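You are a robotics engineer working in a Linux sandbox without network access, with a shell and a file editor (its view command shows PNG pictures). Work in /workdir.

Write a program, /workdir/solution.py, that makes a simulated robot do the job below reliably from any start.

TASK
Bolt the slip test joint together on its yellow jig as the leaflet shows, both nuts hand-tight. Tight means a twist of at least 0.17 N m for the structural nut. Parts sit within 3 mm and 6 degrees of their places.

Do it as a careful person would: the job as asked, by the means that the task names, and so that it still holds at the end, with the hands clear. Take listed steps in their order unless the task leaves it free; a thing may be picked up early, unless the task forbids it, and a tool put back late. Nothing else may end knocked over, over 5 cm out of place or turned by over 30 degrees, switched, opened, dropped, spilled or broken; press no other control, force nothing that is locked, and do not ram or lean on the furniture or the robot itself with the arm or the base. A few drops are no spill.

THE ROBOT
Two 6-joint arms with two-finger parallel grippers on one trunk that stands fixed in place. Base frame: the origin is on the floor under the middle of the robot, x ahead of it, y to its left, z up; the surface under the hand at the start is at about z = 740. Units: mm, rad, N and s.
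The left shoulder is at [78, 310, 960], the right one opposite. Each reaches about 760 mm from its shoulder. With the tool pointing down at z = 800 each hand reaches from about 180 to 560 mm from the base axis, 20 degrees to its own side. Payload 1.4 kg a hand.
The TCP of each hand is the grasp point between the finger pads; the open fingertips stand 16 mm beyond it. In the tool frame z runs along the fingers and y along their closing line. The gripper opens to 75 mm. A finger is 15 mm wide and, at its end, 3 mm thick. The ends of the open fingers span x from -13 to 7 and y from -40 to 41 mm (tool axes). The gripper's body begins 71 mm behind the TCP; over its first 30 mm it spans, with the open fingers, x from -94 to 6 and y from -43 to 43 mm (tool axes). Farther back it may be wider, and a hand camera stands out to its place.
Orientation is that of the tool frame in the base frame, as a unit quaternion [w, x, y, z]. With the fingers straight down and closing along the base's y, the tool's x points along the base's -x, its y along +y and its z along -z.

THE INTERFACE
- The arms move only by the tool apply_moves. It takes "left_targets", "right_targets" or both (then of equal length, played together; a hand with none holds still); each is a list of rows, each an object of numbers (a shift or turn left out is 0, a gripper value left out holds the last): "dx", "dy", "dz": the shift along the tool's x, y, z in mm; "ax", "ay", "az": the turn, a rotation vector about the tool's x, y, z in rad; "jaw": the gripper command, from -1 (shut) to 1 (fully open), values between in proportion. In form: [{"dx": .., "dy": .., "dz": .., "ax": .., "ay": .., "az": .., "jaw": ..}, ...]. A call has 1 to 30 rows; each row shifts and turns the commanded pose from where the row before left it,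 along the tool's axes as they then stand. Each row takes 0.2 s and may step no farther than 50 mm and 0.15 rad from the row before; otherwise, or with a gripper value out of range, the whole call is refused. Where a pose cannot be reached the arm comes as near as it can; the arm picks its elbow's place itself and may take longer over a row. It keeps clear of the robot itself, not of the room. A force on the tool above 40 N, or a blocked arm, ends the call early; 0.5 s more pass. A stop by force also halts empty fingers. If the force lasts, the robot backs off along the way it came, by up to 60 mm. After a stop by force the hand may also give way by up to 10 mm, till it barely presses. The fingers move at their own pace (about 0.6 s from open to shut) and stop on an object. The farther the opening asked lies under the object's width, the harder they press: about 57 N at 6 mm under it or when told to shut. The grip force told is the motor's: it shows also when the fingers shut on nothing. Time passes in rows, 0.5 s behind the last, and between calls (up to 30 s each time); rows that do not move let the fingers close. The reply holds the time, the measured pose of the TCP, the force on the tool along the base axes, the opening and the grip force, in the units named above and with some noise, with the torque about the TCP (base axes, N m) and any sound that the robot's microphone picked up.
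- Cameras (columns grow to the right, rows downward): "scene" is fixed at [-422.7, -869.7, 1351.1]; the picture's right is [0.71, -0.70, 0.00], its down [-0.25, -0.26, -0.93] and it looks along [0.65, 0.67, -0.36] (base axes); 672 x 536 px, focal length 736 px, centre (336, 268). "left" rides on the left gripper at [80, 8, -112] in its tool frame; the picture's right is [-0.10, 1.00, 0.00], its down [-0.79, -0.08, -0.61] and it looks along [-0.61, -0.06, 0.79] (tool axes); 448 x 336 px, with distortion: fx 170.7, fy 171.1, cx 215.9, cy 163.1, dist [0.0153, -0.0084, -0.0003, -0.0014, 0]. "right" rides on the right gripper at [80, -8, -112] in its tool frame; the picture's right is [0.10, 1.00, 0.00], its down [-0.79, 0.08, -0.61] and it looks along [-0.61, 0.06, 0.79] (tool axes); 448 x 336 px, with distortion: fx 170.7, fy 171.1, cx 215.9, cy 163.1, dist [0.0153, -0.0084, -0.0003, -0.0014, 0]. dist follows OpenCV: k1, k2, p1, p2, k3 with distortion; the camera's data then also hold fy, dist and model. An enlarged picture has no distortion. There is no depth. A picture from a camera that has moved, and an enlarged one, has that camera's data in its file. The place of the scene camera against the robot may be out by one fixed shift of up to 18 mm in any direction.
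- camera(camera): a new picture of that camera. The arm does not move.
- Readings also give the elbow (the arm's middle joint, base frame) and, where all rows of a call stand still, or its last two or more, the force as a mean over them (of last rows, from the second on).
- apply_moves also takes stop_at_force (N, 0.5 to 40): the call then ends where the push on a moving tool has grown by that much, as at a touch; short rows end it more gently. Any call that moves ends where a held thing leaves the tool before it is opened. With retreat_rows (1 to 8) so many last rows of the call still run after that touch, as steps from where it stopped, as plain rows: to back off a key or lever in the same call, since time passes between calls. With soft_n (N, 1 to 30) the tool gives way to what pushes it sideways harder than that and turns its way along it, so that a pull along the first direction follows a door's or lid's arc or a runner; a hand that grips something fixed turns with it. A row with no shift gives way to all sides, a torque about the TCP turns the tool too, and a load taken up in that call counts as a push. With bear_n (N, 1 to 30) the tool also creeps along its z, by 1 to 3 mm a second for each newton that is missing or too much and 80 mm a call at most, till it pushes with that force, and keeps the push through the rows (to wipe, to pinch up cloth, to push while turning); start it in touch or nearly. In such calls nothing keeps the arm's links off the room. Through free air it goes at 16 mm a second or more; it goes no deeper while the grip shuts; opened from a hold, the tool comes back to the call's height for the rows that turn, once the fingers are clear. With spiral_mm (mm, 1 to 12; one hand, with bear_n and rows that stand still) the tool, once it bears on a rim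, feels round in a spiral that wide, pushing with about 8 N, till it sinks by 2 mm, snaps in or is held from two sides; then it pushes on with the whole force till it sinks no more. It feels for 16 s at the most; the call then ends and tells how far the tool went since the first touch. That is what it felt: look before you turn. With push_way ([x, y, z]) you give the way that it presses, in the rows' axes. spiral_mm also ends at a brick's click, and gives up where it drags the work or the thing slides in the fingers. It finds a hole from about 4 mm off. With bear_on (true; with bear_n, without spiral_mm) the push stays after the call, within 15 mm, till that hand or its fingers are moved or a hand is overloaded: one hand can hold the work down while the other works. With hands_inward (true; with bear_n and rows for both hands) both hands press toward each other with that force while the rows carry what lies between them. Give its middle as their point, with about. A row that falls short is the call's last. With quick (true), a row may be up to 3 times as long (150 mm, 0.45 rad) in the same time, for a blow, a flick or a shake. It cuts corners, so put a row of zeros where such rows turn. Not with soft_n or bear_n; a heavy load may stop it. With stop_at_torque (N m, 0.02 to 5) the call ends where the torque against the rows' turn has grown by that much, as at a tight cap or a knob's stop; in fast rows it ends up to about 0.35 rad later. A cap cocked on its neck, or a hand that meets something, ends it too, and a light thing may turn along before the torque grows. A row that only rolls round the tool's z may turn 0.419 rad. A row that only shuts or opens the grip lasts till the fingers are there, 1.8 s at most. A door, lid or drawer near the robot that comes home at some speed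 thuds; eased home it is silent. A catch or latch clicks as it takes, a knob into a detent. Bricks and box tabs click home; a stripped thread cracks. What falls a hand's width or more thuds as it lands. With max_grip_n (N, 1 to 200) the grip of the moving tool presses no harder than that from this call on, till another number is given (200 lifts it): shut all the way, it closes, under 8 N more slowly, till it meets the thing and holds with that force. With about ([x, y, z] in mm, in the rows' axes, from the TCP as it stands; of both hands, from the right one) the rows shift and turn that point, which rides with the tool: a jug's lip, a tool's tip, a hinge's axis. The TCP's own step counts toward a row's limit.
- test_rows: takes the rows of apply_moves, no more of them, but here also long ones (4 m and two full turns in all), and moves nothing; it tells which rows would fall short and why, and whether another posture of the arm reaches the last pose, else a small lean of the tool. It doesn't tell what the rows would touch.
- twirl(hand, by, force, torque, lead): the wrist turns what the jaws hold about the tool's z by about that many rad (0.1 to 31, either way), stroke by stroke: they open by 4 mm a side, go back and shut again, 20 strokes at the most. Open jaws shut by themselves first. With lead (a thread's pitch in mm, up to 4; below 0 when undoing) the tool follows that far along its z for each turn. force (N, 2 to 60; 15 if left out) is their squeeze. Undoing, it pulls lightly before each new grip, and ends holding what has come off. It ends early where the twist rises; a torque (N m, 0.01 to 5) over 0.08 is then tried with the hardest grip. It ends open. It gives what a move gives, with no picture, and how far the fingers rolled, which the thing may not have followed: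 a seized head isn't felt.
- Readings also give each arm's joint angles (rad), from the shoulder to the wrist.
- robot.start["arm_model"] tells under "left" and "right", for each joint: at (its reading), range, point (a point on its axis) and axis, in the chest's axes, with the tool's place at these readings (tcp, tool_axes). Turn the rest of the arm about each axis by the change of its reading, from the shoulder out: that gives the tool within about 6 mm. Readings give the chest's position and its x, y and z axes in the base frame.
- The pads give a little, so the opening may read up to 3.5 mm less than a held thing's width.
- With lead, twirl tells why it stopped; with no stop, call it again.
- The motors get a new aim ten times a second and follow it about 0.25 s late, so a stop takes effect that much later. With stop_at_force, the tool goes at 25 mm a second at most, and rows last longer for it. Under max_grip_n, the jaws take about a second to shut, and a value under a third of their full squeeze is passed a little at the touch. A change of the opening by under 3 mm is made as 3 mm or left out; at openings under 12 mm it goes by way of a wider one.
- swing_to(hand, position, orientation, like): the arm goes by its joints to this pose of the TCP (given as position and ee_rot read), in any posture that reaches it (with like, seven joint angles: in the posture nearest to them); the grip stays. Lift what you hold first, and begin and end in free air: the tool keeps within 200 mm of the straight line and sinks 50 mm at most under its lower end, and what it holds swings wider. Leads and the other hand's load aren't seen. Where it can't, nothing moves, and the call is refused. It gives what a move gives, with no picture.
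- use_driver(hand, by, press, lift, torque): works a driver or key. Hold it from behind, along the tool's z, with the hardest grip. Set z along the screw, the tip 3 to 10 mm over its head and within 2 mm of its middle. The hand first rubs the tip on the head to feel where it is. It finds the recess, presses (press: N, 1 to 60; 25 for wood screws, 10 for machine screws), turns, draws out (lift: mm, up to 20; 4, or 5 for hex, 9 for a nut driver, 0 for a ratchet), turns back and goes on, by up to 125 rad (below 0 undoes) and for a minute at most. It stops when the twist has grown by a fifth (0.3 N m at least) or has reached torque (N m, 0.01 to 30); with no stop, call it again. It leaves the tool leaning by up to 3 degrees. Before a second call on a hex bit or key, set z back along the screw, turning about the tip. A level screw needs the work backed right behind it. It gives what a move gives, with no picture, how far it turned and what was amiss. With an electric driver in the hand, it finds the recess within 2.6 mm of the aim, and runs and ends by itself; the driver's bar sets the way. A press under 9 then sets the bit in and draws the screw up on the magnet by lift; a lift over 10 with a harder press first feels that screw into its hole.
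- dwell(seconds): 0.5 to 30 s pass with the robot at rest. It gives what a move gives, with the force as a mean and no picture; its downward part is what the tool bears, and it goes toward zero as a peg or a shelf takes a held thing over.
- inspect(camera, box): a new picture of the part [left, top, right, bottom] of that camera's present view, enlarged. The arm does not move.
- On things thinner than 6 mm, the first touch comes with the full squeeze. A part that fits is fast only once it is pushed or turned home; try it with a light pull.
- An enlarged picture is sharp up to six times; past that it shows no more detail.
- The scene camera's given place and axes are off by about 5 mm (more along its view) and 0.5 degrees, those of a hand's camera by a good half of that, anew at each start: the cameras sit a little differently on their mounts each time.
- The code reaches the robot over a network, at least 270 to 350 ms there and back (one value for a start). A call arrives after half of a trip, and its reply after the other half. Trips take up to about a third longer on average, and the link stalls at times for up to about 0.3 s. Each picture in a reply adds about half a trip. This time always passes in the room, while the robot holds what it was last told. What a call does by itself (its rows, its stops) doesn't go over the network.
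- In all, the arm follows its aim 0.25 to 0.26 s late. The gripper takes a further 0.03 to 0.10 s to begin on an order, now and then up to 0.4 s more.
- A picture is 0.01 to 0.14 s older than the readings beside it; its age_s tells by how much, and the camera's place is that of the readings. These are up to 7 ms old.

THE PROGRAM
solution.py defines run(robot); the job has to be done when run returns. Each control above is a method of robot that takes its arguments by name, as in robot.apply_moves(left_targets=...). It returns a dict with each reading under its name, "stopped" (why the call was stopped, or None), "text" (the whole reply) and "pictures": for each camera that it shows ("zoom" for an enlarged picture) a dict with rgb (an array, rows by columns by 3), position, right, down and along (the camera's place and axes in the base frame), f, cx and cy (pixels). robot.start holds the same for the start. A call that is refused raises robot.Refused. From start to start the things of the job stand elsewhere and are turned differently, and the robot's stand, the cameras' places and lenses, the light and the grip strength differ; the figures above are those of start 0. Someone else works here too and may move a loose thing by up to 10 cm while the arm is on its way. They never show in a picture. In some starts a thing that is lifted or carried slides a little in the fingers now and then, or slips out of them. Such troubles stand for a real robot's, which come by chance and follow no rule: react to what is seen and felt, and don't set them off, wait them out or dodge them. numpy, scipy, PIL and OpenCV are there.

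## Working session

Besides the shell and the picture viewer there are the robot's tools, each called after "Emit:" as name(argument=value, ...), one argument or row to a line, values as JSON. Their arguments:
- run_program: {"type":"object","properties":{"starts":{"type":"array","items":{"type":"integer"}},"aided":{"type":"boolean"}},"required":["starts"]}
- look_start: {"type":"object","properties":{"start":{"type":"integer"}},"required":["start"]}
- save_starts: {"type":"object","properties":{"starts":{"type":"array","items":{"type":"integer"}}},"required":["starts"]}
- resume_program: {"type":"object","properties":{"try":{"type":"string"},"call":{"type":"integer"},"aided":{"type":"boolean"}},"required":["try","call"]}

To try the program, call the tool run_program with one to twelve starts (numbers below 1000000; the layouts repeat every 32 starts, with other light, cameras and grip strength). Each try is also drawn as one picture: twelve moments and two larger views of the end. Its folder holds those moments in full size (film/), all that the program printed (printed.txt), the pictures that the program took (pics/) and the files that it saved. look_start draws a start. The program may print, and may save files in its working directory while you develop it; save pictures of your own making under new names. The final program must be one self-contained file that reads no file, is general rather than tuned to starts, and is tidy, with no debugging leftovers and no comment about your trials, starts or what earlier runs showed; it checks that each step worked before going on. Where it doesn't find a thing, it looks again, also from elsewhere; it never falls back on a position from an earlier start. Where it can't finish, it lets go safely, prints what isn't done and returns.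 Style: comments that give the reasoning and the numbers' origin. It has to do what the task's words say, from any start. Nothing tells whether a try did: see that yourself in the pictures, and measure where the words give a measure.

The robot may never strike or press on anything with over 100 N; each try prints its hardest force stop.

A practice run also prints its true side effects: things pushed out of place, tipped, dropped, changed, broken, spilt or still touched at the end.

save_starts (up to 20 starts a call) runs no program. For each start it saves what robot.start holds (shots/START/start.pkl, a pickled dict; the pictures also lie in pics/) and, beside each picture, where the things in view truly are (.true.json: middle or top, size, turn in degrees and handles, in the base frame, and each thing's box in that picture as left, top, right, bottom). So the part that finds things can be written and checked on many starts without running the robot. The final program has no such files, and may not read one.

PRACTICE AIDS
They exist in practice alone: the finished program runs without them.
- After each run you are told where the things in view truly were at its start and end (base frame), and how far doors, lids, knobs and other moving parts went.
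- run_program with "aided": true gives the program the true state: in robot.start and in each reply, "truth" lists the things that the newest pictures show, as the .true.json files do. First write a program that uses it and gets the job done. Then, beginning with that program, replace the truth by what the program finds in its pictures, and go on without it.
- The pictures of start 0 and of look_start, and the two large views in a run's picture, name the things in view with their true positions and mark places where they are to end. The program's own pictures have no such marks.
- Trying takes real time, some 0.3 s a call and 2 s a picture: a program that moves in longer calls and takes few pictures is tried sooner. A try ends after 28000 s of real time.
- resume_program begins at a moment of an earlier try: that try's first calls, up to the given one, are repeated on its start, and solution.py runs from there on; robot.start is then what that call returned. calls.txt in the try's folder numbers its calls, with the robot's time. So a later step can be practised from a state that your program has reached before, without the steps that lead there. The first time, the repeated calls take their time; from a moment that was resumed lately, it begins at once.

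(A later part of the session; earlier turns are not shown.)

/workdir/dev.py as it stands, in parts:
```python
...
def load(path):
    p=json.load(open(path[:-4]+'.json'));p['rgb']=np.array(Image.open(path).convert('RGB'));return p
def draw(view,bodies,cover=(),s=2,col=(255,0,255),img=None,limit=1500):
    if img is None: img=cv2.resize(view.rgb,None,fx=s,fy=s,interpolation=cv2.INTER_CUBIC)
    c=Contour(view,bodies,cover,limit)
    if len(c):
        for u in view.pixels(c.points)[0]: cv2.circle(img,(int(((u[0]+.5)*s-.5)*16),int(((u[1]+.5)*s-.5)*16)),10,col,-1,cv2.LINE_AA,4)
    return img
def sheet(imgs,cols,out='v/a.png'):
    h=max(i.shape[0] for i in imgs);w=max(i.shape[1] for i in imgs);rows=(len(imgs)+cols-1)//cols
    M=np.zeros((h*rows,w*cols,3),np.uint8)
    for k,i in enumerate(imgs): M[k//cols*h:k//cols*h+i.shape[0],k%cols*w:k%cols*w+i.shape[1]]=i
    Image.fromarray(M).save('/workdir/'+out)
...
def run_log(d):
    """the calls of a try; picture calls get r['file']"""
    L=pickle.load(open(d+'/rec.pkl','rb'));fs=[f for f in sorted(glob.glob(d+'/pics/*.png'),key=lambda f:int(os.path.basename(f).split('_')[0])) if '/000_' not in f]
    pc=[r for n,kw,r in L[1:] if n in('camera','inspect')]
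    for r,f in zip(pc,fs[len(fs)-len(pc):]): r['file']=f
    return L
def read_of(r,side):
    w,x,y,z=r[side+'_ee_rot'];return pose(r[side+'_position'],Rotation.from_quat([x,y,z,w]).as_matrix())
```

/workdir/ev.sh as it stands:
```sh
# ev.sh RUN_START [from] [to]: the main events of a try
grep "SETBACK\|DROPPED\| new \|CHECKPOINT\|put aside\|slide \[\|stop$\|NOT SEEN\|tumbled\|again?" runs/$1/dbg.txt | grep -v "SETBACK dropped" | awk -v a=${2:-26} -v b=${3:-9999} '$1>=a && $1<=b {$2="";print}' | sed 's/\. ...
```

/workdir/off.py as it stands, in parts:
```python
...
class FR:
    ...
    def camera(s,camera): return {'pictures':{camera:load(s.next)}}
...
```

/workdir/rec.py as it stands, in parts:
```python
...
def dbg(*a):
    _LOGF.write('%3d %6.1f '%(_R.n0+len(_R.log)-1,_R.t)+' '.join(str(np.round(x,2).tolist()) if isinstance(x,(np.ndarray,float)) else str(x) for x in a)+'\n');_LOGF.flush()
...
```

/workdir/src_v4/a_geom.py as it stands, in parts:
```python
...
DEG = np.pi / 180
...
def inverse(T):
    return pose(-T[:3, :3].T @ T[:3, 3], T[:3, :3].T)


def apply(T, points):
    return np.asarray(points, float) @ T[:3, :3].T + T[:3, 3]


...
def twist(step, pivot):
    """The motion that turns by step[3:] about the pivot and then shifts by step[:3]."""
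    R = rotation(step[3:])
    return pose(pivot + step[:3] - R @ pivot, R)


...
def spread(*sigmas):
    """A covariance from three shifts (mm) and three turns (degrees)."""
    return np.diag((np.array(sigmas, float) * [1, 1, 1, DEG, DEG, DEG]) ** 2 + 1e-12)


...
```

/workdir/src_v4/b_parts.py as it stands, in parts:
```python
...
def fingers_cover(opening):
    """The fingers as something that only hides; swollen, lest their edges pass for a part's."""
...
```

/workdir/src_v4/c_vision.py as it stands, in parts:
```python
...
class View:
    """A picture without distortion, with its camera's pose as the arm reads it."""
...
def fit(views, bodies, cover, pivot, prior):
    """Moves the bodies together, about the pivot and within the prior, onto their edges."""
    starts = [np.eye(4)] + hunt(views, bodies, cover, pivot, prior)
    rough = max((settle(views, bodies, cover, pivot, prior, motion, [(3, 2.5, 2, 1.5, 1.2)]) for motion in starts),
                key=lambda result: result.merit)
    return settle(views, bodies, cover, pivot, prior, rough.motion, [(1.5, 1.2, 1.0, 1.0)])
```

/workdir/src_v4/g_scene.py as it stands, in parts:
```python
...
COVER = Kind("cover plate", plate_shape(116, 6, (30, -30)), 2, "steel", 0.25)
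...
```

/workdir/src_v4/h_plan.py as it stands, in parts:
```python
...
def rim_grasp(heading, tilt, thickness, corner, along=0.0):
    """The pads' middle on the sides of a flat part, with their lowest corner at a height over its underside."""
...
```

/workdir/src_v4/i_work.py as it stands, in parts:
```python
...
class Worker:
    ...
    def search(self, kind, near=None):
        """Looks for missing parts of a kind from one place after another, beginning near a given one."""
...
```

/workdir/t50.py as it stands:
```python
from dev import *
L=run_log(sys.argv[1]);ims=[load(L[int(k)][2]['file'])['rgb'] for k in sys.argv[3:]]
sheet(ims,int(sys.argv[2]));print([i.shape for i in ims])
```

```bash
cd /workdir; for s in 193 208; do echo == $s; awk '$1>24' runs/015_start$s/dbg.txt | grep "SETBACK\|take \| new \|HALT\|shut\|CHECKP" | cut -c1-150 | head -40; done; for s in 194 195 207 219 221 223; do echo == $s; bash ev.sh 015_start$s | sed 's/[0-9]* *CK [0-9]*;//g'; done
```

```text
== 193
 43  140.9   new pull plate q 0.74 [673.77, 286.48, 763.89] 0.0 0.02 
 43  140.9 CHECKPOINT 0
 43  140.9 take bolt [723.56, -295.5, 767.69] right cost 3.44 ht -12/56 skew [0.0, 0.0] 
 52  163.9   shut 14.8 [0.2, -0.5, 0.6, 0.1, -0.1, -0.1]
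 70  191.9 CHECKPOINT 1
 70  191.9 take bolt [760.49, -215.0, 767.2] right cost 6.85 ht 9/63 skew [0.0, 0.0] 
 78  210.2   shut 14.4 [-0.7, -0.1, 0.7, -0.0, -0.2, -0.3]
 92  234.3 SETBACK the bolt doesn't go down
106  256.2 SETBACK the bolt doesn't go down
116  280.8 SETBACK no bolt is within reach
122  289.0   new bolt q 0.71 [402.64, -36.91, 750.27] 35.67 95.29 
122  289.0 take bolt [402.64, -36.91, 750.27] right cost 5.16 ht -58/-31 skew [0.0, 0.0] 
130  311.4   shut 19.4 [-0.1, -1.0, 0.0, -0.3, -0.4, 0.0]
130  311.4 SETBACK the fingers didn't close on the bolt
132  315.2 take bolt [402.55, -37.08, 750.54] right cost 5.18 ht -58/-31 skew [0.0, 0.0] 
140  326.9   shut 19.4 [-0.8, -0.4, -0.2, -0.0, 0.1, -0.4]
140  326.9 SETBACK the fingers didn't close on the bolt
142  330.7 take bolt [402.61, -37.31, 750.72] right cost 5.18 ht -58/-30 skew [0.0, 0.0] 
150  342.4   shut 19.0 [-0.8, -0.4, -1.1, -0.1, 0.3, -0.2]
150  342.4 SETBACK the fingers didn't close on the bolt
152  346.1 take bolt [402.73, -37.4, 750.86] right cost 5.18 ht -58/-30 skew [0.0, 0.0] 
160  358.0   shut 19.4 [-0.2, 0.2, 0.1, 0.2, -0.2, -0.4]
160  358.0 SETBACK the fingers didn't close on the bolt
162  361.7 take bolt [402.8, -37.52, 750.98] right cost 5.17 ht -58/-30 skew [0.0, 0.0] 
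170  374.0   shut 19.0 [-0.2, -0.6, -0.5, 0.0, 0.1, -0.3]
170  374.0 SETBACK the fingers didn't close on the bolt
172  377.9 take bolt [402.76, -37.45, 751.0] right cost 5.18 ht -58/-30 skew [0.0, 0.0] 
180  389.8   shut 19.4 [-0.8, -0.2, 0.6, -0.0, 0.3, -0.1]
180  389.8 SETBACK the fingers didn't close on the bolt
182  393.6 take bolt [402.76, -37.57, 751.06] right cost 5.17 ht -58/-30 skew [0.0, 0.0] 
190  405.6   shut 18.6 [-0.4, -0.1, -0.8, 0.0, 0.1, -0.4]
190  405.6 SETBACK the fingers didn't close on the bolt
192  409.4 take bolt [402.81, -37.56, 751.12] right cost 5.17 ht -58/-30 skew [0.0, 0.0] 
200  421.3   shut 19.0 [-0.8, -0.7, 0.1, 0.1, 0.2, -0.3]
200  421.3 SETBACK the fingers didn't close on the bolt
202  424.9 take bolt [402.84, -37.55, 751.15] right cost 5.18 ht -58/-30 skew [0.0, 0.0] 
210  436.7   shut 18.6 [-0.6, -0.5, -0.3, -0.1, 0.0, -0.1]
210  436.7 SETBACK the fingers didn't close on the bolt
== 208
 32   98.1   shut 14.7 [-1.1, -1.1, -0.7, -0.2, 0.1, -0.1]
 33  100.6 SETBACK the part has slipped out of the fingers
 34  101.7   HALTED stopped in row 1 (right hand): the held thing left the tool; the commanded pose is now the measured one [0.5, -0.8, -0.9] [0.01, 0
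 34  101.7 SETBACK stopped in row 1 (right hand): the held thing left the tool; the commanded pose is now the measured one
 41  108.4   new bolt q 0.84 [438.86, -314.94, 755.91] 76.43 84.54 fallen
 41  108.4 take bolt [438.86, -314.94, 755.91] right cost 7.67 ht -16/27 skew [0.0, 0.0] stop
 49  137.2   shut 14.6 [-0.7, 0.4, -1.2, 0.3, -0.0, 0.2]
 59  156.4 take bolt [342.91, 81.69, 752.92] left cost 4.8 ht 60/-39 skew [0.0, 0.0] 
 68  180.2   shut 14.8 [1.1, -0.2, 0.7, 0.3, -0.4, 0.1]
 84  206.3 CHECKPOINT 1
 84  206.3 take bolt [792.62, -229.96, 767.63] right cost 37.11 ht 5/65 skew [4.0, 0.0] 
 93  233.3   shut 14.6 [0.2, -0.2, 1.1, -0.0, -0.2, -0.2]
107  256.4 SETBACK the bolt doesn't go down
121  277.4 SETBACK the bolt doesn't go down
133  304.5 SETBACK no bolt is within reach
139  312.7   new bolt q 0.71 [401.71, -87.21, 750.33] 25.49 95.36 
139  312.7 take bolt [401.71, -87.21, 750.33] right cost 5.19 ht -58/-31 skew [0.0, 0.0] 
147  335.7   shut 19.2 [0.7, -1.1, 1.1, -0.4, -0.0, 0.1]
147  335.7 SETBACK the fingers didn't close on the bolt
149  339.4 take bolt [401.61, -87.14, 750.57] right cost 5.19 ht -58/-31 skew [0.0, 0.0] 
157  350.4   shut 19.0 [0.5, -0.2, 0.2, -0.1, 0.3, -0.3]
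157  350.4 SETBACK the fingers didn't close on the bolt
159  354.1 take bolt [401.32, -87.39, 750.8] right cost 5.14 ht -59/-30 skew [0.0, 0.0] 
167  365.5   shut 18.6 [0.7, 0.4, 0.3, 0.1, 0.6, 0.1]
167  365.5 SETBACK the fingers didn't close on the bolt
169  369.0 take bolt [401.28, -87.43, 750.95] right cost 5.12 ht -59/-30 skew [0.0, 0.0] 
177  380.4   shut 19.0 [-0.4, -0.2, 1.2, 0.2, 0.3, 0.1]
177  380.4 SETBACK the fingers didn't close on the bolt
179  383.8 take bolt [401.34, -87.4, 751.1] right cost 5.12 ht -59/-30 skew [0.0, 0.0] 
187  395.8   shut 18.8 [1.0, -0.2, 0.1, 0.1, -0.0, -0.3]
187  395.8 SETBACK the fingers didn't close on the bolt
189  399.4 take bolt [401.29, -87.44, 751.18] right cost 5.11 ht -59/-30 skew [0.0, 0.0] 
197  411.3   shut 18.5 [0.9, 0.2, 0.1, 0.3, 0.0, 0.0]
197  411.3 SETBACK the fingers didn't close on the bolt
199  414.9 take bolt [401.33, -87.51, 751.29] right cost 5.11 ht -59/-30 skew [0.0, 0.0] 
207  426.8   shut 18.3 [1.1, -0.2, -0.7, -0.0, -0.0, -0.2]
207  426.8 SETBACK the fingers didn't close on the bolt
209  430.4 take bolt [401.82, -87.19, 751.48] right cost 5.16 ht -58/-30 skew [0.0, 0.0] 
217  442.2   shut 18.3 [0.9, 0.8, -0.3, 0.4, 0.2, -0.0]
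217  442.2 SETBACK the fingers didn't close on the bolt
== 194
48  take bolt [719, -386, 750] right cost 10.5 ht -2/39 skew [-10, -10.0] stop;91  ! the bolt doesn't go down;232  slide [664, 219, 762] cost 0.85 7/48 85;242  take pull plate [591, 208, 762] left cost 5.07 ht -75/39 skew [7, 0.0] stop;
== 195
173  slide [667, 206, 763] cost 0.62 6/45 85;185  take pull plate [590, 198, 762] left cost 5.03 ht -77/29 skew [7, 0.0] stop;241  put aside 1.31;
== 207
177  slide [665, 195, 762] cost 1.02 -1/50 85;187  take pull plate [596, 195, 762] left cost 6.61 ht -76/51 skew [14, 0.0] stop;
== 219
176  slide [675, 306, 762] cost 0.61 -1/44 125;
== 221
179  slide [667, 293, 762] cost 0.66 3/44 125;
== 223
177  slide [666, 203, 762] cost 0.8 -2/47 85;187  take pull plate [589, 207, 762] left cost 6.03 ht -78/40 skew [14, 0.0] stop;
```

```bash
cd /workdir; awk '$1>=70 && $1<=131' runs/015_start193/dbg.txt | grep -v "measure jig\|measure tray\|measure rack\|identify" | cut -c1-190
```

```text
 70  191.9    measure bolt q 0.68 n 282 [4.6, 1.1, -2.1, 0.1, -1.8, -1.1] chi 1.62
 70  191.9 confirm bolt 30 True [0.3, 0.2, -0.2, 0.1, -1.8, -1.1] TRUE [550, 80, 784] y-151 t0
 70  191.9 CHECKPOINT 1
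 70  191.9 take bolt [760.49, -215.0, 767.2] right cost 6.85 ht 9/63 skew [0.0, 0.0] 
 70  191.9  travel right [720.91, -221.46, 854.08] [0, 0, 0, 0, 0, 0]
 73  202.1    measure bolt q 0.78 n 436 [-2.5, 1.8, 0.5, -0.1, 0.2, 2.7] chi 1.92
 75  205.5    measure bolt q 0.68 n 420 [-0.6, -1.3, 0.2, 0.0, 0.1, -0.1] chi 1.23
 75  205.5   at 16.0 miss [-0.4, -1.2, -3.1, -0.2, 0.6, 0.2] lead [1.1, 0.2, 0.3, 0.1, -0.3, -0.0] F [-11.1, -1.3, 2.6]
 77  207.9    measure bolt q 0.65 n 415 [-0.9, -0.5, 0.3, -0.1, -0.2, -0.2] chi 1.26
 77  207.9   at 0.0 miss [0.1, -0.2, 0.3, -0.1, -0.3, -0.2] lead [0.4, 0.0, -1.9, -0.1, 0.1, 0.2] F [-14.4, -1.7, 3.0]
 78  210.2   shut 14.4 [-0.7, -0.1, 0.7, -0.0, -0.2, -0.3]
 80  212.9    held q 0.68 n 381 [0.4, 0.0, 0.3, 0.9, -0.3, 0.5] slide 0.3 *
 80  212.9    held q 0.69 n 381 [0.4, 0.0, 0.3, 0.9, -0.3, 0.5] slide 3 
 80  212.9 offer bolt -30 cost 1.57 ht 50/62 margin 1.11
 80  212.9  travel right [545.66, 11.23, 851.9] [7, 0, 0, 0, 0, 0]
 83  218.8    held q 0.73 n 210 [-0.1, -0.2, 0.4, 0.0, -0.4, 0.3] slide 0.3 *
 83  218.8    held q 0.75 n 210 [-0.1, -0.6, 0.5, -0.6, -0.7, 0.8] slide 3 
 85  221.8    held q 0.7 n 231 [0.0, -0.1, -0.1, -0.4, -0.7, 0.0] slide 0.3 *
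 85  221.8    held q 0.71 n 234 [0.1, -0.4, -0.3, -0.8, -1.3, 0.4] slide 3 
 85  221.8   at 26.2 miss [-0.2, 1.4, -2.1, -0.4, 0.4, -0.5] lead [1.8, 2.3, 3.8, 0.4, -1.2, 0.4] F [0.0, 0.2, 2.3]
 87  224.2    held q 0.67 n 277 [0.1, 0.1, -0.3, 0.1, 0.2, -0.2] slide 0.3 *
 87  224.2    held q 0.67 n 276 [0.1, 0.2, -0.3, 0.2, 0.3, -0.2] slide 3 
 87  224.2   at 15.2 miss [1.0, -0.7, -0.2, 0.3, -0.1, -0.5] lead [2.3, 2.8, 2.2, 0.6, -1.1, 0.4] F [-5.9, -3.7, 1.8]
 89  227.6    held q 0.61 n 279 [0.2, -0.1, -0.4, -0.8, 1.5, 0.1] slide 0.3 *
 89  227.6    held q 0.64 n 272 [-0.1, 0.6, 0.3, 0.2, 2.7, -0.6] slide 3 
 89  227.6   lowered to 1.2 off [0.17, 0.39, 6.34] lean 0.76 enough 5.2 F [-2.5, -2.2, 5.8] TRUE [551, 21, 790] y-90 t1
 91  230.8    held q 0.56 n 292 [-0.4, -0.3, -0.6, 2.0, 2.0, 1.9] slide 0.3 *
 91  230.8    held q 0.61 n 314 [-0.1, -0.6, -0.4, 0.6, 5.6, 1.9] slide 3 
 91  230.8   lowered to -4.8 off [3.46, 5.0, 8.05] lean 0.5 enough 5.2 F [-4.7, -3.3, 7.1] TRUE [552, 24, 791] y-92 t7
 92  234.3 SETBACK the bolt doesn't go down
 94  238.1 offer bolt -30 cost 1.77 ht 52/65 margin 1.02
 94  238.1  travel right [545.27, 11.39, 851.04] [0, 0, 0, 0, 0, 0]
 97  240.4    held q 0.7 n 204 [0.5, -0.4, -0.7, 0.1, 2.4, 0.2] slide 0.3 *
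 97  240.4    held q 0.73 n 203 [0.5, -0.3, 0.5, -0.1, 5.8, -0.1] slide 3 
 99  243.5    held q 0.68 n 219 [0.3, -0.1, -0.1, -0.0, 1.8, -0.0] slide 0.3 *
 99  243.5    held q 0.69 n 214 [0.4, -0.0, 0.3, 0.1, 3.7, -0.2] slide 3 
 99  243.5   at 26.2 miss [-0.4, -0.8, -2.1, 1.6, -0.7, -0.1] lead [2.9, 1.9, 4.6, 0.7, -1.3, 0.3] F [-0.3, 1.7, 1.3]
101  246.0    held q 0.69 n 278 [0.2, 0.1, 0.1, -0.1, 1.4, -0.3] slide 0.3 *
101  246.0    held q 0.71 n 275 [0.2, 0.1, 0.2, -0.1, 2.1, -0.4] slide 3 
101  246.0   at 15.2 miss [0.6, 0.3, 1.8, 1.3, -0.9, -0.2] lead [2.7, 1.8, 2.8, 0.8, -1.0, 0.3] F [-5.7, -1.8, 3.1]
103  249.4    held q 0.64 n 333 [-0.1, 0.2, -0.0, 0.7, 2.7, 0.0] slide 0.3 *
103  249.4    held q 0.65 n 333 [-0.1, 0.3, 0.0, 0.8, 2.9, -0.1] slide 3 
103  249.4   lowered to 1.2 off [1.41, 2.41, 7.92] lean 1.55 enough 5.2 F [-4.2, -4.0, 5.6] TRUE [552, 23, 791] y-90 t4
105  252.7    held q 0.53 n 307 [-2.1, 0.4, 0.9, -1.2, -0.0, 0.4] slide 0.3 *
105  252.7    held q 0.64 n 284 [-2.5, 0.6, 3.5, -1.1, 4.6, 0.1] slide 3 *
105  252.7   lowered to -4.8 off [4.58, 7.84, 9.84] lean 2.01 enough 5.2 F [-5.9, -3.0, 6.8] TRUE [553, 25, 792] y-90 t7
106  256.2 SETBACK the bolt doesn't go down
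108  259.9 put aside 1.25
108  259.9  travel right [404.58, -73.72, 821.55] [0, 0, 0, 0, 0, 0]
112  273.5    held q 0.63 n 392 [0.5, 0.3, -0.2, 3.2, 1.3, -1.0] slide 0.3 *
112  273.5    held q 0.75 n 409 [2.8, -0.1, -3.5, 1.0, 4.5, -0.8] slide 3 *
112  273.5   at 10.0 miss [1.5, -0.8, -4.7, -3.0, -2.4, -2.8] lead [1.2, 1.2, 3.1, 0.7, -0.2, -0.2] F [-3.2, -2.5, 0.5]
116  280.8    measure bolt q 0.64 n 418 [-1.8, -2.0, -0.8, 0.2, 0.1, 1.2] chi 1.08
116  280.8 SETBACK no bolt is within reach
117  284.4  travel right [420.29, -212.28, 950.0] [0, 0, 0, 0, 0, 0]
122  289.0    measure bolt q 0.77 n 177 [3.1, 6.4, -7.5, -0.0, -0.0, -4.6] chi 1.41
122  289.0   new bolt q 0.71 [402.64, -36.91, 750.27] 35.67 95.29 
122  289.0 take bolt [402.64, -36.91, 750.27] right cost 5.16 ht -58/-31 skew [0.0, 0.0] 
122  289.0  travel right [423.5, -71.55, 818.59] [0, 0, 0, 0, 0, 0]
125  302.7    measure bolt q 0.65 n 394 [0.1, -1.3, 3.3, 0.0, 0.0, 0.8] chi 1.75
127  306.6    measure bolt q 0.64 n 414 [0.1, 0.1, 2.1, -0.2, -0.1, 0.0] chi 1.15
127  306.6   at 16.0 miss [0.7, 2.1, -0.0, -0.3, -0.0, -0.2] lead [-0.3, 0.0, -0.1, 0.3, 0.3, -0.1] F [0.1, -2.2, 1.4]
129  309.0    measure bolt q 0.6 n 421 [0.0, -0.0, 1.9, -0.2, -0.1, -0.1] chi 1.26
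129  309.0   at 0.0 miss [1.0, -0.6, 0.5, -0.3, -0.5, 0.0] lead [-0.2, 1.7, -0.4, 0.2, 0.4, -0.2] F [-7.4, -2.6, 3.3]
130  311.4   shut 19.4 [-0.1, -1.0, 0.0, -0.3, -0.4, 0.0]
130  311.4 SETBACK the fingers didn't close on the bolt
```

```bash
cd /workdir; awk '$1>=93 && $1<=133' runs/015_start208/dbg.txt | grep "lowered\|  at \|offer\|aside\|hop" | cut -c1-170; echo; awk '$1>=75 && $1<=110' runs/015_start194/dbg.txt | grep "lowered\|offer\|aside\|hop" | cut -c1-170; echo; for s in 195 207 219 221 223; do grep -A60 "offer bolt" runs/015_start$s/dbg.txt | awk '/offer washer/{exit} /offer bolt|lowered/' | cut -c12-140; done; python t50.py runs/015_start193 2 87 89 91 103
```

```text
 95  236.0 offer bolt -30 cost 1.74 ht 53/64 margin 0.98
100  244.9   at 26.2 miss [0.9, 0.4, 0.2, -0.2, -0.2, 0.1] lead [1.3, 2.1, 2.9, 0.4, -1.0, 0.5] F [0.2, -0.9, 1.5]
102  247.3   at 15.2 miss [0.8, 0.3, 1.0, -0.1, -0.4, -0.6] lead [1.9, 2.7, 3.0, 0.4, -1.0, 0.7] F [-6.2, -1.8, 1.6]
104  250.7   lowered to 1.2 off [0.63, 0.78, 6.56] lean 0.31 enough 5.2 F [0.8, -1.2, 3.9] TRUE [550, -28, 790] y150 t2
106  253.4   lowered to -4.8 off [3.1, 3.56, 7.88] lean 0.2 enough 5.2 F [-2.2, -0.9, 6.7] TRUE [552, -27, 791] y153 t7
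109  259.9 offer bolt -30 cost 1.9 ht 50/66 margin 0.88
114  264.9   at 26.2 miss [0.7, -0.2, 0.8, 1.7, -0.8, 0.4] lead [2.5, 2.2, 2.9, 0.4, -1.0, 0.0] F [-4.3, -2.2, 2.6]
116  267.2   at 15.2 miss [-0.3, -0.8, 0.8, 1.0, -0.5, 0.2] lead [2.8, 2.8, 3.2, 0.7, -1.0, 0.1] F [-3.3, -0.7, 2.1]
118  270.8   lowered to 1.2 off [1.42, 2.23, 7.09] lean 1.14 enough 5.2 F [-2.2, -2.2, 5.6] TRUE [552, -28, 791] y151 t3
120  274.0   lowered to -4.8 off [1.85, 1.59, 8.54] lean 7.01 enough 5.2 F [-3.0, -1.8, 7.3] TRUE [553, -26, 792] y152 t8
123  281.0 put aside 1.02
127  294.6   at 10.0 miss [2.3, -2.4, -3.8, 5.8, 4.3, 2.4] lead [0.5, 0.7, 2.0, 0.4, -0.2, -0.1] F [-1.8, -1.5, 2.5]
129  298.3   hop 10.0 miss [-0.9, 1.1, 0.4, 1.0, 0.1, 0.4] lead [0.3, 1.2, 0.3, 0.3, -0.0, -0.2] F [-2.7, 0.3, 1.6]

 76  189.0   hop 0.0 miss [0.1, -0.1, -1.9, 0.2, -0.2, -0.3] lead [0.9, -1.5, -0.4, 0.1, 0.1, 0.2] F [-1.6, 1.5, 2.9]
 79  194.1 offer bolt -30 cost 1.32 ht -29/59 margin 1.14
 88  210.3   lowered to 1.2 off [0.17, -0.39, 6.04] lean 0.52 enough 5.2 F [-3.8, 2.5, 6.6] TRUE [551, -81, 790] y90 t0
 90  212.9   lowered to -4.8 off [2.97, -2.24, 6.87] lean 0.43 enough 5.2 F [-6.3, 3.5, 8.6] TRUE [552, -82, 791] y90 t5
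 93  219.5 offer bolt -30 cost 1.5 ht -30/61 margin 1.14
102  230.0   lowered to 1.2 off [1.9, -0.9, 6.76] lean 0.64 enough 5.2 F [-6.1, 5.7, 7.5] TRUE [552, -81, 791] y90 t3
104  232.6   lowered to -4.8 off [4.83, -2.84, 8.06] lean 1.02 enough 5.2 F [-5.2, 2.1, 7.5] TRUE [554, -82, 791] y90 t8
107  239.6 offer bolt -30 cost 2.08 ht -31/68 margin 0.89

offer bolt 30 cost 0.18 ht 29/30 margin 1.09
  lowered to 1.2 off [-0.78, -0.23, 1.36] lean 0.43 enough 5.2 F [1.0, -0.6, 0.9] TRUE [549, -70, 785] y150 t1
  lowered to -1.0 off [-0.07, -0.1, 0.54] lean 0.66 enough 3.5 F [-3.5, -2.7, 3.3] TRUE [550, -70, 784] y150 t1
offer bolt -30 cost 0.25 ht 0/35 margin 1.27
  lowered to 1.2 off [-0.77, 0.35, 0.85] lean 0.73 enough 5.2 F [-5.1, -1.3, 2.5] TRUE [550, -130, 784] y150 t1
  lowered to -1.0 off [-0.85, 0.12, 0.72] lean 0.21 enough 3.5 F [-8.8, -4.4, 5.3] TRUE [550, -130, 784] y150 t1
offer bolt 30 cost 0.17 ht 29/30 margin 1.11
  lowered to 1.2 off [-0.78, -0.29, 1.56] lean 0.52 enough 5.2 F [-3.5, -2.2, 0.8] TRUE [549, -20, 785] y30 t0
  lowered to -1.0 off [-0.36, -0.16, 0.71] lean 0.4 enough 3.5 F [1.2, 0.1, 3.0] TRUE [550, -20, 784] y30 t0
offer bolt -30 cost 0.39 ht 0/39 margin 1.23
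  lowered to 1.2 off [-1.07, -0.61, 2.13] lean 1.02 enough 5.2 F [-9.3, -4.3, 7.8] TRUE [549, -80, 786] y151 t1
  lowered to -1.0 off [-0.64, 0.16, 0.72] lean 1.17 enough 3.5 F [-7.8, -4.7, 4.4] TRUE [550, -80, 784] y151 t1
offer bolt 30 cost 0.65 ht 59/45 margin 0.89
  lowered to 1.2 off [0.4, -0.22, 0.43] lean 1.1 enough 5.2 F [-7.9, -4.4, 1.9] TRUE [550, 80, 784] y-30 t2
  lowered to -1.0 off [0.24, 0.08, 0.16] lean 0.74 enough 3.5 F [-3.5, -2.9, 3.4] TRUE [550, 80, 784] y-30 t1
offer bolt -30 cost 1.81 ht 39/65 margin 0.96
  lowered to 1.2 off [-1.4, -1.32, 0.54] lean 0.29 enough 5.2 F [-3.0, -2.1, 3.4] TRUE [550, 20, 784] y30 t0
  lowered to -1.0 off [-0.59, -0.48, 0.57] lean 1.32 enough 3.5 F [-7.0, -4.4, 4.5] TRUE [551, 20, 784] y30 t1
offer bolt 30 cost 0.28 ht 50/35 margin 1.03
  lowered to 1.2 off [0.6, 0.42, 0.68] lean 1.51 enough 5.2 F [-1.0, 0.0, 0.3] TRUE [549, 29, 784] y91 t2
  lowered to -1.0 off [1.08, 1.12, 0.42] lean 1.35 enough 3.5 F [-10.6, -7.4, 4.0] TRUE [550, 30, 784] y90 t1
offer bolt -30 cost 0.42 ht -9/40 margin 1.04
  lowered to 1.2 off [-1.0, 0.09, 0.3] lean 1.26 enough 5.2 F [-3.1, 1.9, 1.2] TRUE [550, -30, 784] y90 t1
  lowered to -1.0 off [-0.02, 0.18, 1.01] lean 1.72 enough 3.5 F [5.4, -4.8, 3.7] TRUE [549, -31, 784] y91 t3
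offer bolt 30 cost 0.19 ht 39/30 margin 1.02
  lowered to 1.2 off [-0.46, -0.82, 2.43] lean 0.25 enough 5.2 F [0.8, 0.7, 0.9] TRUE [549, -21, 787] y-90 t2
  lowered to -1.0 off [-0.48, -0.85, 0.2] lean 0.27 enough 3.5 F [-0.8, -0.9, 1.0] TRUE [549, -21, 784] y-90 t2
offer bolt -30 cost 0.39 ht 9/40 margin 1.27
  lowered to 1.2 off [-1.46, -0.77, 1.17] lean 0.34 enough 5.2 F [-1.4, -0.7, 1.3] TRUE [550, -80, 785] y30 t1
  lowered to -1.0 off [-0.91, -0.53, 0.52] lean 0.13 enough 3.5 F [-8.4, -4.3, 5.1] TRUE [550, -80, 784] y30 t1
[(333, 448, 3), (333, 448, 3), (333, 448, 3), (333, 448, 3)]
```

View /workdir/v/a.png

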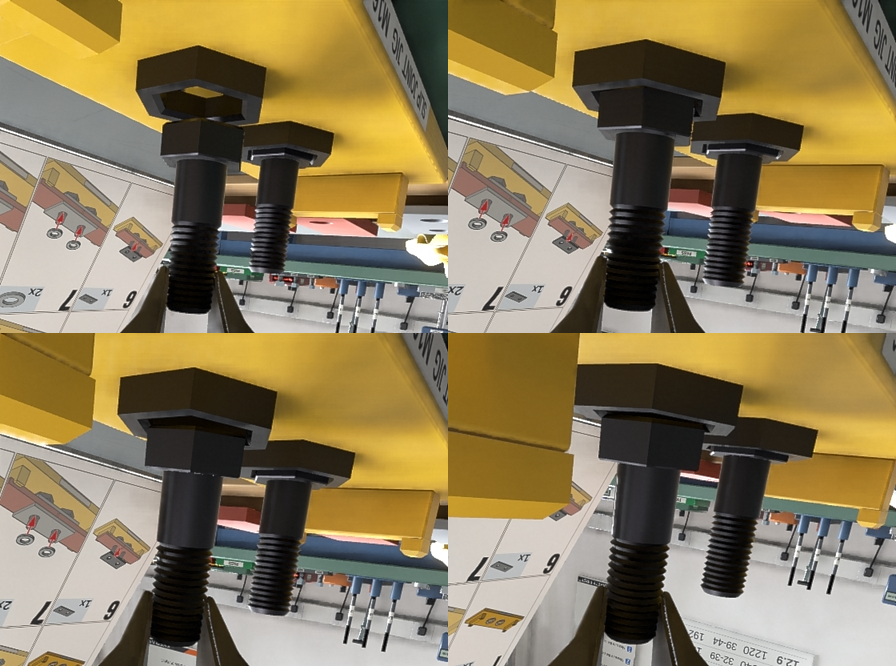

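```bash
cd /workdir; cat > t62.py <<'E'
import re,sys,glob,numpy as np
from collections import defaultdict
S=defaultdict(list)
for d in sys.argv[1:]:
    cur=None
    for l in open(d+'/dbg.txt'):
        m=re.search(r'offer (.*) (-?\d+) cost \S+ ht (\S+)',l)
        if m: cur=[d[-3:],l.split()[0],m[1],m[3],[]];S[m[1]].append(cur)
        m=re.search(r'lowered to (\S+) off (\[.*?\]) lean (\S+) enough (\S+) F (\[.*?\])',l)
        if m: cur[4].append((float(m[1]),eval(m[2]),float(m[4]),eval(m[5])))
for k,v in S.items():
    print(k,len(v),'first off',np.round(np.mean([c[4][0][1] for c in v if c[4]],0),1),np.round(np.std([c[4][0][1] for c in v if c[4]],0),1))
    for c in v:
        if len(c[4])>(1 if k=='nut' else 2) and k!='bolt': print('  ',c[:4],[(a,np.round(b,1).tolist(),e) for a,b,e,f in c[4]])
E
python t62.py runs/015_* runs/012_start{0,7,23}; awk '$1>=225 && $1<=243' runs/015_start195/dbg.txt | grep -v "measure\|identify" | cut -c1-150
```

```text
bolt 26 first off [-0.2  0.1  2.5] [1.  0.9 2.6]
washer 36 first off [-0.4 -0.2 25.9] [ 0.5  0.5 12.6]
cover plate 18 first off [-0.4 -0.  27.5] [0.5 0.5 8.4]
pull plate 20 first off [-0.4  0.3 29.7] [0.4 0.6 1.9]
   ['rt7', '232', 'pull plate', '90/35'] [(28.3, [0.2, 0.6, 32.8], 32.3), (22.3, [-0.4, 0.8, 25.6], 32.3), (-1.0, [0.6, 1.7, 3.2], 3.5)]
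   ['t23', '186', 'pull plate', '-89/26'] [(28.3, [0.0, -1.0, 32.4], 32.3), (22.3, [-0.1, 0.1, 26.6], 32.3), (-1.0, [-0.3, -0.0, 3.5], 3.5), (-6.0, [-0.0, 0.1, -0.4], 3.5)]
nut 18 first off [ 0.3  0.6 12.4] [0.4 0.6 1.1]
   ['221', '435', 'nut', '59/30'] [(11.3, [-0.2, 0.6, 14.8], 14.3), (7.3, [1.1, 1.5, 10.7], 14.3)]
   ['rt7', '496', 'nut', '60/30'] [(11.3, [-0.1, -0.3, 14.4], 14.3), (7.3, [1.1, 1.4, 10.4], 14.3)]
225  469.6    held q 0.77 n 429 [0.0, 0.0, -0.0, 0.2, 0.0, -0.1] slide 0.3 *
225  469.6    held q 0.77 n 429 [0.0, 0.0, -0.0, 0.2, 0.0, -0.1] slide 3 
225  469.6   lowered to 28.3 off [-1.01, 0.3, 29.42] lean 0.62 enough 32.3 F [2.2, 0.5, -3.4] TRUE [549, -161, 810] y-90 t0
227  473.5    held q 0.65 n 366 [-0.5, 0.0, 0.1, 0.1, -0.3, 0.0] slide 0.3 *
227  473.5    held q 0.65 n 364 [-0.7, 0.0, 0.4, 0.2, -0.4, 0.1] slide 3 
227  473.5   lowered to -1.0 off [-0.35, 1.07, 0.28] lean 0.7 enough 3.5 F [-4.8, 0.0, -2.1] TRUE [549, -161, 781] y-90 t0
230  479.2 confirm pull plate -62 True [-0.5, 0.4, 0.3, 0.2, 0.2, 0.1] TRUE [549, -161, 781] y-90 t0
230  479.2 CHECKPOINT 7
230  479.2 take cover plate [508.51, 188.67, 761.09] left cost 5.85 ht -83/53 skew [0.0, 0.0] 
230  479.2  travel right [270.0, -450.0, 1000.0] [0, 0, 100, 100, 100, 100]
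231  487.0  travel left [506.24, 208.84, 829.75] [0, 0, 0, 0, 0, 100]
236  497.1   at 16.0 miss [-0.6, 0.2, -0.7, 0.2, 0.1, 0.5] lead [0.7, -0.6, 0.7, -0.3, -0.3, -0.1] F [-1.0, 0.8, 1.0]
238  499.9   at 0.0 miss [-0.3, 0.3, 0.0, 0.3, 0.2, 0.2] lead [0.2, 0.1, -0.1, -0.2, -0.3, 0.2] F [-5.2, 0.0, 1.9]
239  503.2   shut 49.5 [0.6, 0.4, -0.4, 0.3, 0.2, -0.0]
241  505.9    held q 0.74 n 417 [-0.2, -0.0, -0.3, -0.1, 0.4, -0.3] slide 0.3 *
241  505.9    held q 0.83 n 218 [3.4, -0.4, 4.6, -0.5, 4.8, -0.6] slide 3 *
241  505.9 put aside 1.31
241  505.9  travel left [378.68, -169.72, 819.14] [63, 43, 15, 0, 0, 0]
```

```bash
cd /workdir; awk '$1>=242 && $1<=275' runs/015_start195/dbg.txt | grep -v "measure\|identify" | cut -c1-150; python t50.py runs/015_start195 2 241 245;  cat > t63.py <<'E'
import re,sys
for d in sys.argv[1:]:
    first=None
    for l in open(d+'/dbg.txt'):
        m=re.search(r'held q (\S+) n (\d+) (\[.*\]) slide (\S+) ?(\*?)',l)
        if not m: continue
        if m[4]=='0.3': first=(m[1],m[2])
        elif m[5]: print(d[-8:],l.split()[0],first,m[1],m[2],m[3],m[4])
E
python t63.py runs/015_* runs/012_start{0,7,23}
```

```text
245  517.0    held q 0.94 n 219 [-0.0, 0.2, 0.4, 1.0, 0.1, 0.7] slide 0.3 *
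245  517.0   at 10.0 miss [0.1, -1.2, 1.0, -0.2, 0.0, 0.7] lead [3.5, -3.8, 8.0, -1.7, -1.2, 0.6] F [-4.4, 7.5, 1.6]
249  523.1 take cover plate [397.46, -181.19, 744.7] right cost 3.88 ht -31/39 skew [0.0, 0.0] 
249  523.1  travel left [270.0, 450.0, 1000.0] [0, 0, 0, 0, 0, 0]
251  534.0  travel right [373.16, -166.47, 818.64] [0, 0, 0, 0, 100, 100]
256  543.0   at 16.0 miss [0.8, 0.8, -2.8, 0.2, 0.1, 0.4] lead [0.4, -0.6, 0.1, -0.1, -0.1, -0.0] F [-4.3, -3.2, 2.6]
258  546.0   at 0.0 miss [0.0, 0.1, -1.1, 0.3, 0.1, 0.4] lead [0.5, -0.1, -1.1, 0.0, -0.0, 0.2] F [-0.7, 1.0, 3.1]
259  549.4   shut 49.2 [-1.1, -0.4, -0.2, 0.4, 0.1, 0.2]
261  551.9    held q 0.86 n 493 [-0.5, 0.1, 1.4, -0.4, 0.3, -0.2] slide 0.3 *
261  551.9 offer cover plate 0 cost 0.85 ht 89/40 margin 0.56
261  551.9  travel right [489.32, -108.95, 858.73] [0, 0, 0, 0, 0, 0]
266  563.5    held q 0.67 n 363 [-0.4, 0.0, 0.7, 0.0, -0.2, 0.1] slide 0.3 *
266  563.5    held q 0.67 n 363 [-0.5, 0.0, 0.8, 0.0, -0.2, 0.1] slide 3 
268  565.8    held q 0.74 n 383 [-0.2, 0.0, 0.3, 0.2, 0.3, -0.2] slide 0.3 *
268  565.8    held q 0.64 n 382 [-0.2, 0.0, 0.3, 0.1, 0.0, -0.1] slide 3 
268  565.8   at 43.3 miss [1.1, 0.4, 1.5, 0.5, 0.1, 0.1] lead [0.7, 2.5, 0.9, 1.3, -0.3, 0.4] F [9.8, 1.4, -2.1]
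270  568.3    held q 0.77 n 402 [0.0, -0.0, 0.1, -0.2, 0.1, 0.1] slide 0.3 *
270  568.3    held q 0.62 n 403 [-0.0, -0.0, 0.2, -0.2, -0.1, 0.2] slide 3 
270  568.3   at 32.3 miss [-0.2, 0.8, 0.3, -0.1, -0.3, -0.0] lead [1.7, 2.5, 1.8, 1.5, -0.4, 0.5] F [-12.8, -1.2, -1.3]
272  571.5    held q 0.82 n 407 [-0.0, -0.1, -0.0, 0.0, -0.1, 0.0] slide 0.3 *
272  571.5   lowered to 18.3 off [-0.2, 0.54, 19.52] lean 0.42 enough 22.3 F [-0.7, -0.8, -0.6] TRUE [550, -101, 809] y90 t0
274  574.8    held q 0.84 n 339 [-0.0, -0.0, 0.0, 0.1, -0.0, 0.0] slide 0.3 *
274  574.8   lowered to -0.89 off [-0.29, -0.14, 1.16] lean 0.43 enough 3.61 F [-3.4, 0.4, 0.1] TRUE [550, -101, 791] y90 t0
[(333, 448, 3), (333, 448, 3)]
start193 67 ('0.63', '176') 0.71 149 [-1.2, 0.4, 3.7, 4.4, -1.8, 1.9] 3
start193 105 ('0.53', '307') 0.64 284 [-2.5, 0.6, 3.5, -1.1, 4.6, 0.1] 3
start193 112 ('0.63', '392') 0.75 409 [2.8, -0.1, -3.5, 1.0, 4.5, -0.8] 3
start194 58 ('0.58', '224') 0.74 224 [-2.6, -0.6, 4.7, -6.9, 1.3, 5.0] 3
start194 112 ('0.64', '175') 0.73 191 [1.1, 0.2, -0.7, 0.8, 4.6, -0.1] 3
start194 284 ('0.66', '372') 0.82 368 [-0.1, 0.0, -0.1, 0.1, -0.2, 0.0] 3
start195 241 ('0.74', '417') 0.83 218 [3.4, -0.4, 4.6, -0.5, 4.8, -0.6] 3
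start207 161 ('0.66', '356') 0.88 196 [-1.8, -0.5, 7.9, -0.1, 2.7, 0.4] 3
start207 197 ('0.63', '380') 0.8 372 [4.5, 0.0, 6.8, -0.5, 7.4, -0.5] 3
start208 120 ('0.55', '328') 0.66 308 [-1.4, 0.2, 1.7, -1.4, 9.7, -0.6] 3
start208 127 ('0.51', '424') 0.66 399 [2.6, -0.2, -0.7, -0.8, -7.6, -0.0] 3
start221 199 ('0.62', '386') 0.88 376 [-5.2, -0.1, 5.4, -0.4, -0.1, -0.8] 3
start221 227 ('0.65', '418') 0.89 216 [0.1, -0.4, 8.0, -0.2, 4.0, -0.8] 3
start223 201 ('0.53', '445') 0.72 435 [1.7, -0.1, 4.4, 0.5, 1.6, 0.4] 3
2_start0 179 ('0.44', '399') 0.76 389 [3.3, -0.1, 6.0, 0.4, 1.5, -0.3] 3
2_start0 263 ('0.76', '418') 0.9 216 [3.2, 0.1, 8.9, 1.2, 6.0, 0.1] 3
2_start7 179 ('0.6', '392') 0.84 376 [-6.3, 0.2, 7.9, -0.6, 0.4, -0.6] 3
2_start7 243 ('0.65', '431') 0.79 432 [-0.3, 0.0, 0.3, -0.0, -0.0, 0.0] 3
_start23 224 ('0.36', '469') 0.79 427 [-8.0, 0.4, 6.4, -0.4, 0.2, -0.5] 3
```

View /workdir/v/a.png

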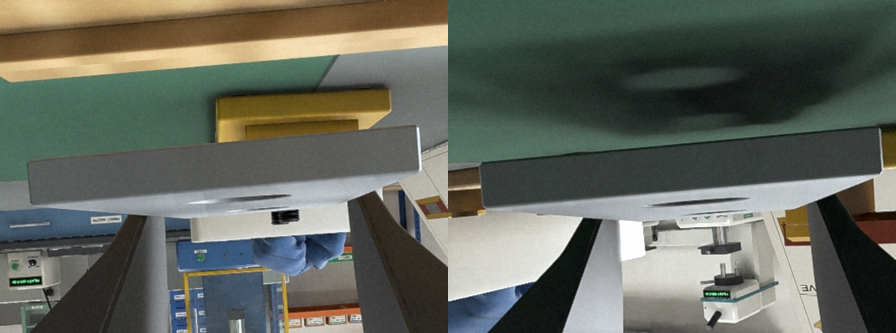

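```bash
cd /workdir; cat > t64.py <<'E'
from dev import *
d,n,tilt,kind=sys.argv[1],int(sys.argv[2]),float(sys.argv[3]),COVER
L=run_log(d);v=View(load(L[n][2]['file']));side=L[n][1]['camera']
tool=read_of(L[n][2],side);op=L[n][2][side+'_gripper_width']
res=[]
for along in (0,15,-15,30,-30):
  for ang in (0,5):
    T=tool@twist(np.r_[0,0,ang,0,ang*DEG,0],np.array([0,0,10.]))@inverse(rim_grasp(np.pi/2,tilt*DEG,6,-3,along))
    turn=block_diag(tool[:3,:3],tool[:3,:3]);cover=[(fingers_cover(op),tool)]
    r=fit([v],[(kind.shape,T)],cover,apply(tool,[0,0,10]),turn@spread(5,3,5,2,3,2)@turn.T)
    F=r.motion@T;H=inverse(F)@tool
    res.append((r.quality,r.count,F));print(along,ang,round(r.quality,2),r.count,H[:3,3],-np.degrees(np.arcsin(H[2,0])),apply(inverse(F),v.camera[:3,3]))
a=max([r for r in res if r[1]>300],key=lambda r:r[0]);b=max([r for r in res if r[1]<=300] or res,key=lambda r:r[0])
sheet([draw(v,[(kind.shape,x[2])],cover,s=1.5) for x in (a,b)],2)
E
python t64.py runs/015_start195 241 53
```

```text
Traceback (most recent call last):
  File "/workdir/t64.py", line 4, in <module>
    tool=read_of(L[n][2],side);op=L[n][2][side+'_gripper_width']
  File "/workdir/dev.py", line 30, in read_of
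    w,x,y,z=r[side+'_ee_rot'];return pose(r[side+'_position'],Rotation.from_quat([x,y,z,w]).as_matrix())
            ~^^^^^^^^^^^^^^^^
KeyError: 'left_ee_rot'
```

```bash
cd /workdir; sed -i 's/tool=read_of(L\[n\]\[2\],side);op=L\[n\]/tool=read_of(L[n-1][2],side);op=L[n-1]/' t64.py; python t64.py runs/015_start195 241 53
```

```text
0 0 0.9 417 [ 0.4   2.2  16.64] 58.670756823473496 [  -5.45 -133.72    6.01]
0 5 0.89 417 [ 0.2   2.17 16.64] 58.670525350145375 [  -5.13 -133.78    6.01]
15 0 0.89 419 [-0.67  2.35 16.64] 58.6721894001962 [  -7.5  -133.52    6.01]
15 5 0.85 417 [-1.91  2.39 16.64] 58.67204773979884 [  -9.67 -133.44    6.01]
-15 0 0.74 337 [ -3.63 -35.41   4.18] 53.39206439244698 [ -12.43 -171.58    5.97]
-15 5 0.52 354 [ -3.37 -33.27   7.45] 60.881416035213164 [ -15.32 -168.27   -8.53]
30 0 0.74 423 [ 1.08  5.3  11.8 ] 54.328044217366966 [  -7.91 -130.87   11.46]
30 5 0.58 399 [-2.01  4.07 11.88] 54.281706103672676 [ -17.   -131.57   11.63]
-30 0 0.74 331 [ -2.91 -40.29   4.2 ] 53.387187149992 [ -13.2  -176.35    6.01]
-30 5 0.81 333 [  5.44 -48.67  10.64] 58.670955297884454 [  -2.38 -184.49    0.01]
```

```bash
cd /workdir; for x in "015_start207 150 176" "015_start221 216 243" "012_start0 252 279"; do set -- $x; echo == $x; awk -v a=$2 -v b=$3 '$1>=a && $1<=b' runs/$1/dbg.txt | grep "take\|held\|offer\|lowered\|confirm" | cut -c1-3,11-150; done
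```

```text
== 015_start207 150 176
150 confirm cover plate 0 True [0.3, -0.3, -0.6, 0.2, 0.2, 0.1] TRUE [550, -51, 773] y-90 t0
150 take pull plate [586.25, 198.11, 763.0] left cost 3.91 ht -77/53 skew [14.0, 0.0] 
161    held q 0.66 n 356 [-0.7, -0.0, 1.7, -1.0, 1.0, 0.1] slide 0.3 *
161    held q 0.88 n 196 [-1.8, -0.5, 7.9, -0.1, 2.7, 0.4] slide 3 *
161 offer pull plate 62 cost 1.36 ht -89/56 margin 0.6
166    held q 0.94 n 307 [1.1, 0.1, -0.0, 0.3, 0.3, -0.2] slide 0.3 *
168    held q 0.92 n 322 [0.2, 0.0, -0.2, 0.0, 0.0, 0.0] slide 0.3 *
170    held q 0.91 n 334 [0.1, 0.0, -0.1, 0.0, -0.0, -0.0] slide 0.3 *
172    held q 0.93 n 198 [0.1, 0.0, -0.1, 0.0, 0.0, -0.0] slide 0.3 *
172   lowered to 28.3 off [-0.95, 1.02, 28.52] lean 0.28 enough 32.3 F [-3.0, 0.3, -1.7] TRUE [550, 13, 808] y90 t1
174    held q 0.88 n 298 [-0.7, -0.2, 1.1, 0.0, 0.0, -0.1] slide 0.3 *
174   lowered to -1.0 off [-0.35, -1.27, 1.56] lean 0.39 enough 3.5 F [-6.7, 3.0, -0.2] TRUE [551, 12, 781] y90 t0
== 015_start221 216 243
227    held q 0.65 n 418 [-1.4, 0.4, 0.2, 0.8, -0.2, -0.1] slide 0.3 *
227    held q 0.89 n 216 [0.1, -0.4, 8.0, -0.2, 4.0, -0.8] slide 3 *
227 offer cover plate 0 cost 2.43 ht -90/57 margin 0.62
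232    held q 0.92 n 196 [-0.3, -0.0, 0.1, -0.0, -0.1, 0.1] slide 0.3 *
234    held q 0.92 n 197 [0.1, -0.0, -0.1, 0.0, 0.0, 0.1] slide 0.3 *
236    held q 0.92 n 200 [0.1, -0.0, -0.1, 0.0, -0.0, -0.0] slide 0.3 *
238    held q 0.88 n 166 [-0.0, 0.0, 0.2, 0.0, 0.1, 0.1] slide 0.3 *
238   lowered to 18.3 off [-0.96, -1.42, 19.49] lean 0.45 enough 22.3 F [1.1, 0.8, 0.1] TRUE [549, 0, 813] y-90 t5
240    held q 0.77 n 164 [-0.2, -0.0, 0.0, -0.0, -0.1, 0.0] slide 0.3 *
240    held q 0.82 n 257 [-1.3, -0.3, 1.8, -0.7, -0.2, -0.5] slide 3 
240   lowered to 0.14 off [-0.69, -0.61, 1.3] lean 0.21 enough 4.64 F [-2.3, 0.6, -1.3] TRUE [550, 0, 795] y-90 t4
243 confirm cover plate 0 True [-0.4, 0.1, 0.1, -0.1, 0.1, -0.1] TRUE [550, 0, 789] y-90 t0
243 take washer [483.59, -172.83, 759.2] right cost 0.66 ht 55/35 skew [0.0, 0.0] 
== 012_start0 252 279
252 confirm pull plate -62 True [-0.5, 0.3, 0.4, -0.1, -0.1, 0.0] TRUE [549, -112, 781] y-90 t0
252 take cover plate [503.82, 182.04, 760.81] left cost 4.26 ht -83/54 skew [7.0, 0.0] 
263    held q 0.76 n 418 [-1.8, -0.0, 2.0, 0.7, 0.0, -0.3] slide 0.3 *
263    held q 0.9 n 216 [3.2, 0.1, 8.9, 1.2, 6.0, 0.1] slide 3 *
263 offer cover plate 0 cost 2.52 ht -88/59 margin 0.66
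266    held q 0.84 n 337 [-0.5, -0.1, 0.2, -0.2, -0.2, 0.0] slide 0.3 *
268    held q 0.86 n 336 [-0.1, -0.0, 0.3, 0.0, 0.0, 0.0] slide 0.3 *
270    held q 0.86 n 337 [-0.1, -0.0, 0.3, 0.0, 0.0, 0.0] slide 0.3 *
272    held q 0.85 n 313 [-0.1, -0.0, 0.4, 0.0, 0.0, 0.0] slide 0.3 *
272   lowered to 18.3 off [1.03, -0.32, 20.32] lean 0.33 enough 22.3 F [0.5, 0.6, 1.2] TRUE [551, -48, 815] y-90 t6
274    held q 0.78 n 291 [0.8, -0.0, -1.3, -0.5, 0.0, -0.2] slide 0.3 *
274    held q 0.79 n 166 [0.7, -0.0, -1.5, -0.4, -0.0, -0.2] slide 3 
274   lowered to -1.0 off [0.92, -0.99, -0.11] lean 0.02 enough 3.5 F [-7.8, 4.0, 0.5] TRUE [551, -50, 795] y-90 t6
277 confirm cover plate 0 True [0.8, -0.0, 0.1, -0.2, 0.1, 0.4] TRUE [551, -50, 789] y-90 t0
277 take washer [553.87, -237.98, 759.31] right cost 0.49 ht 10/30 skew [0.0, 0.0] 
```

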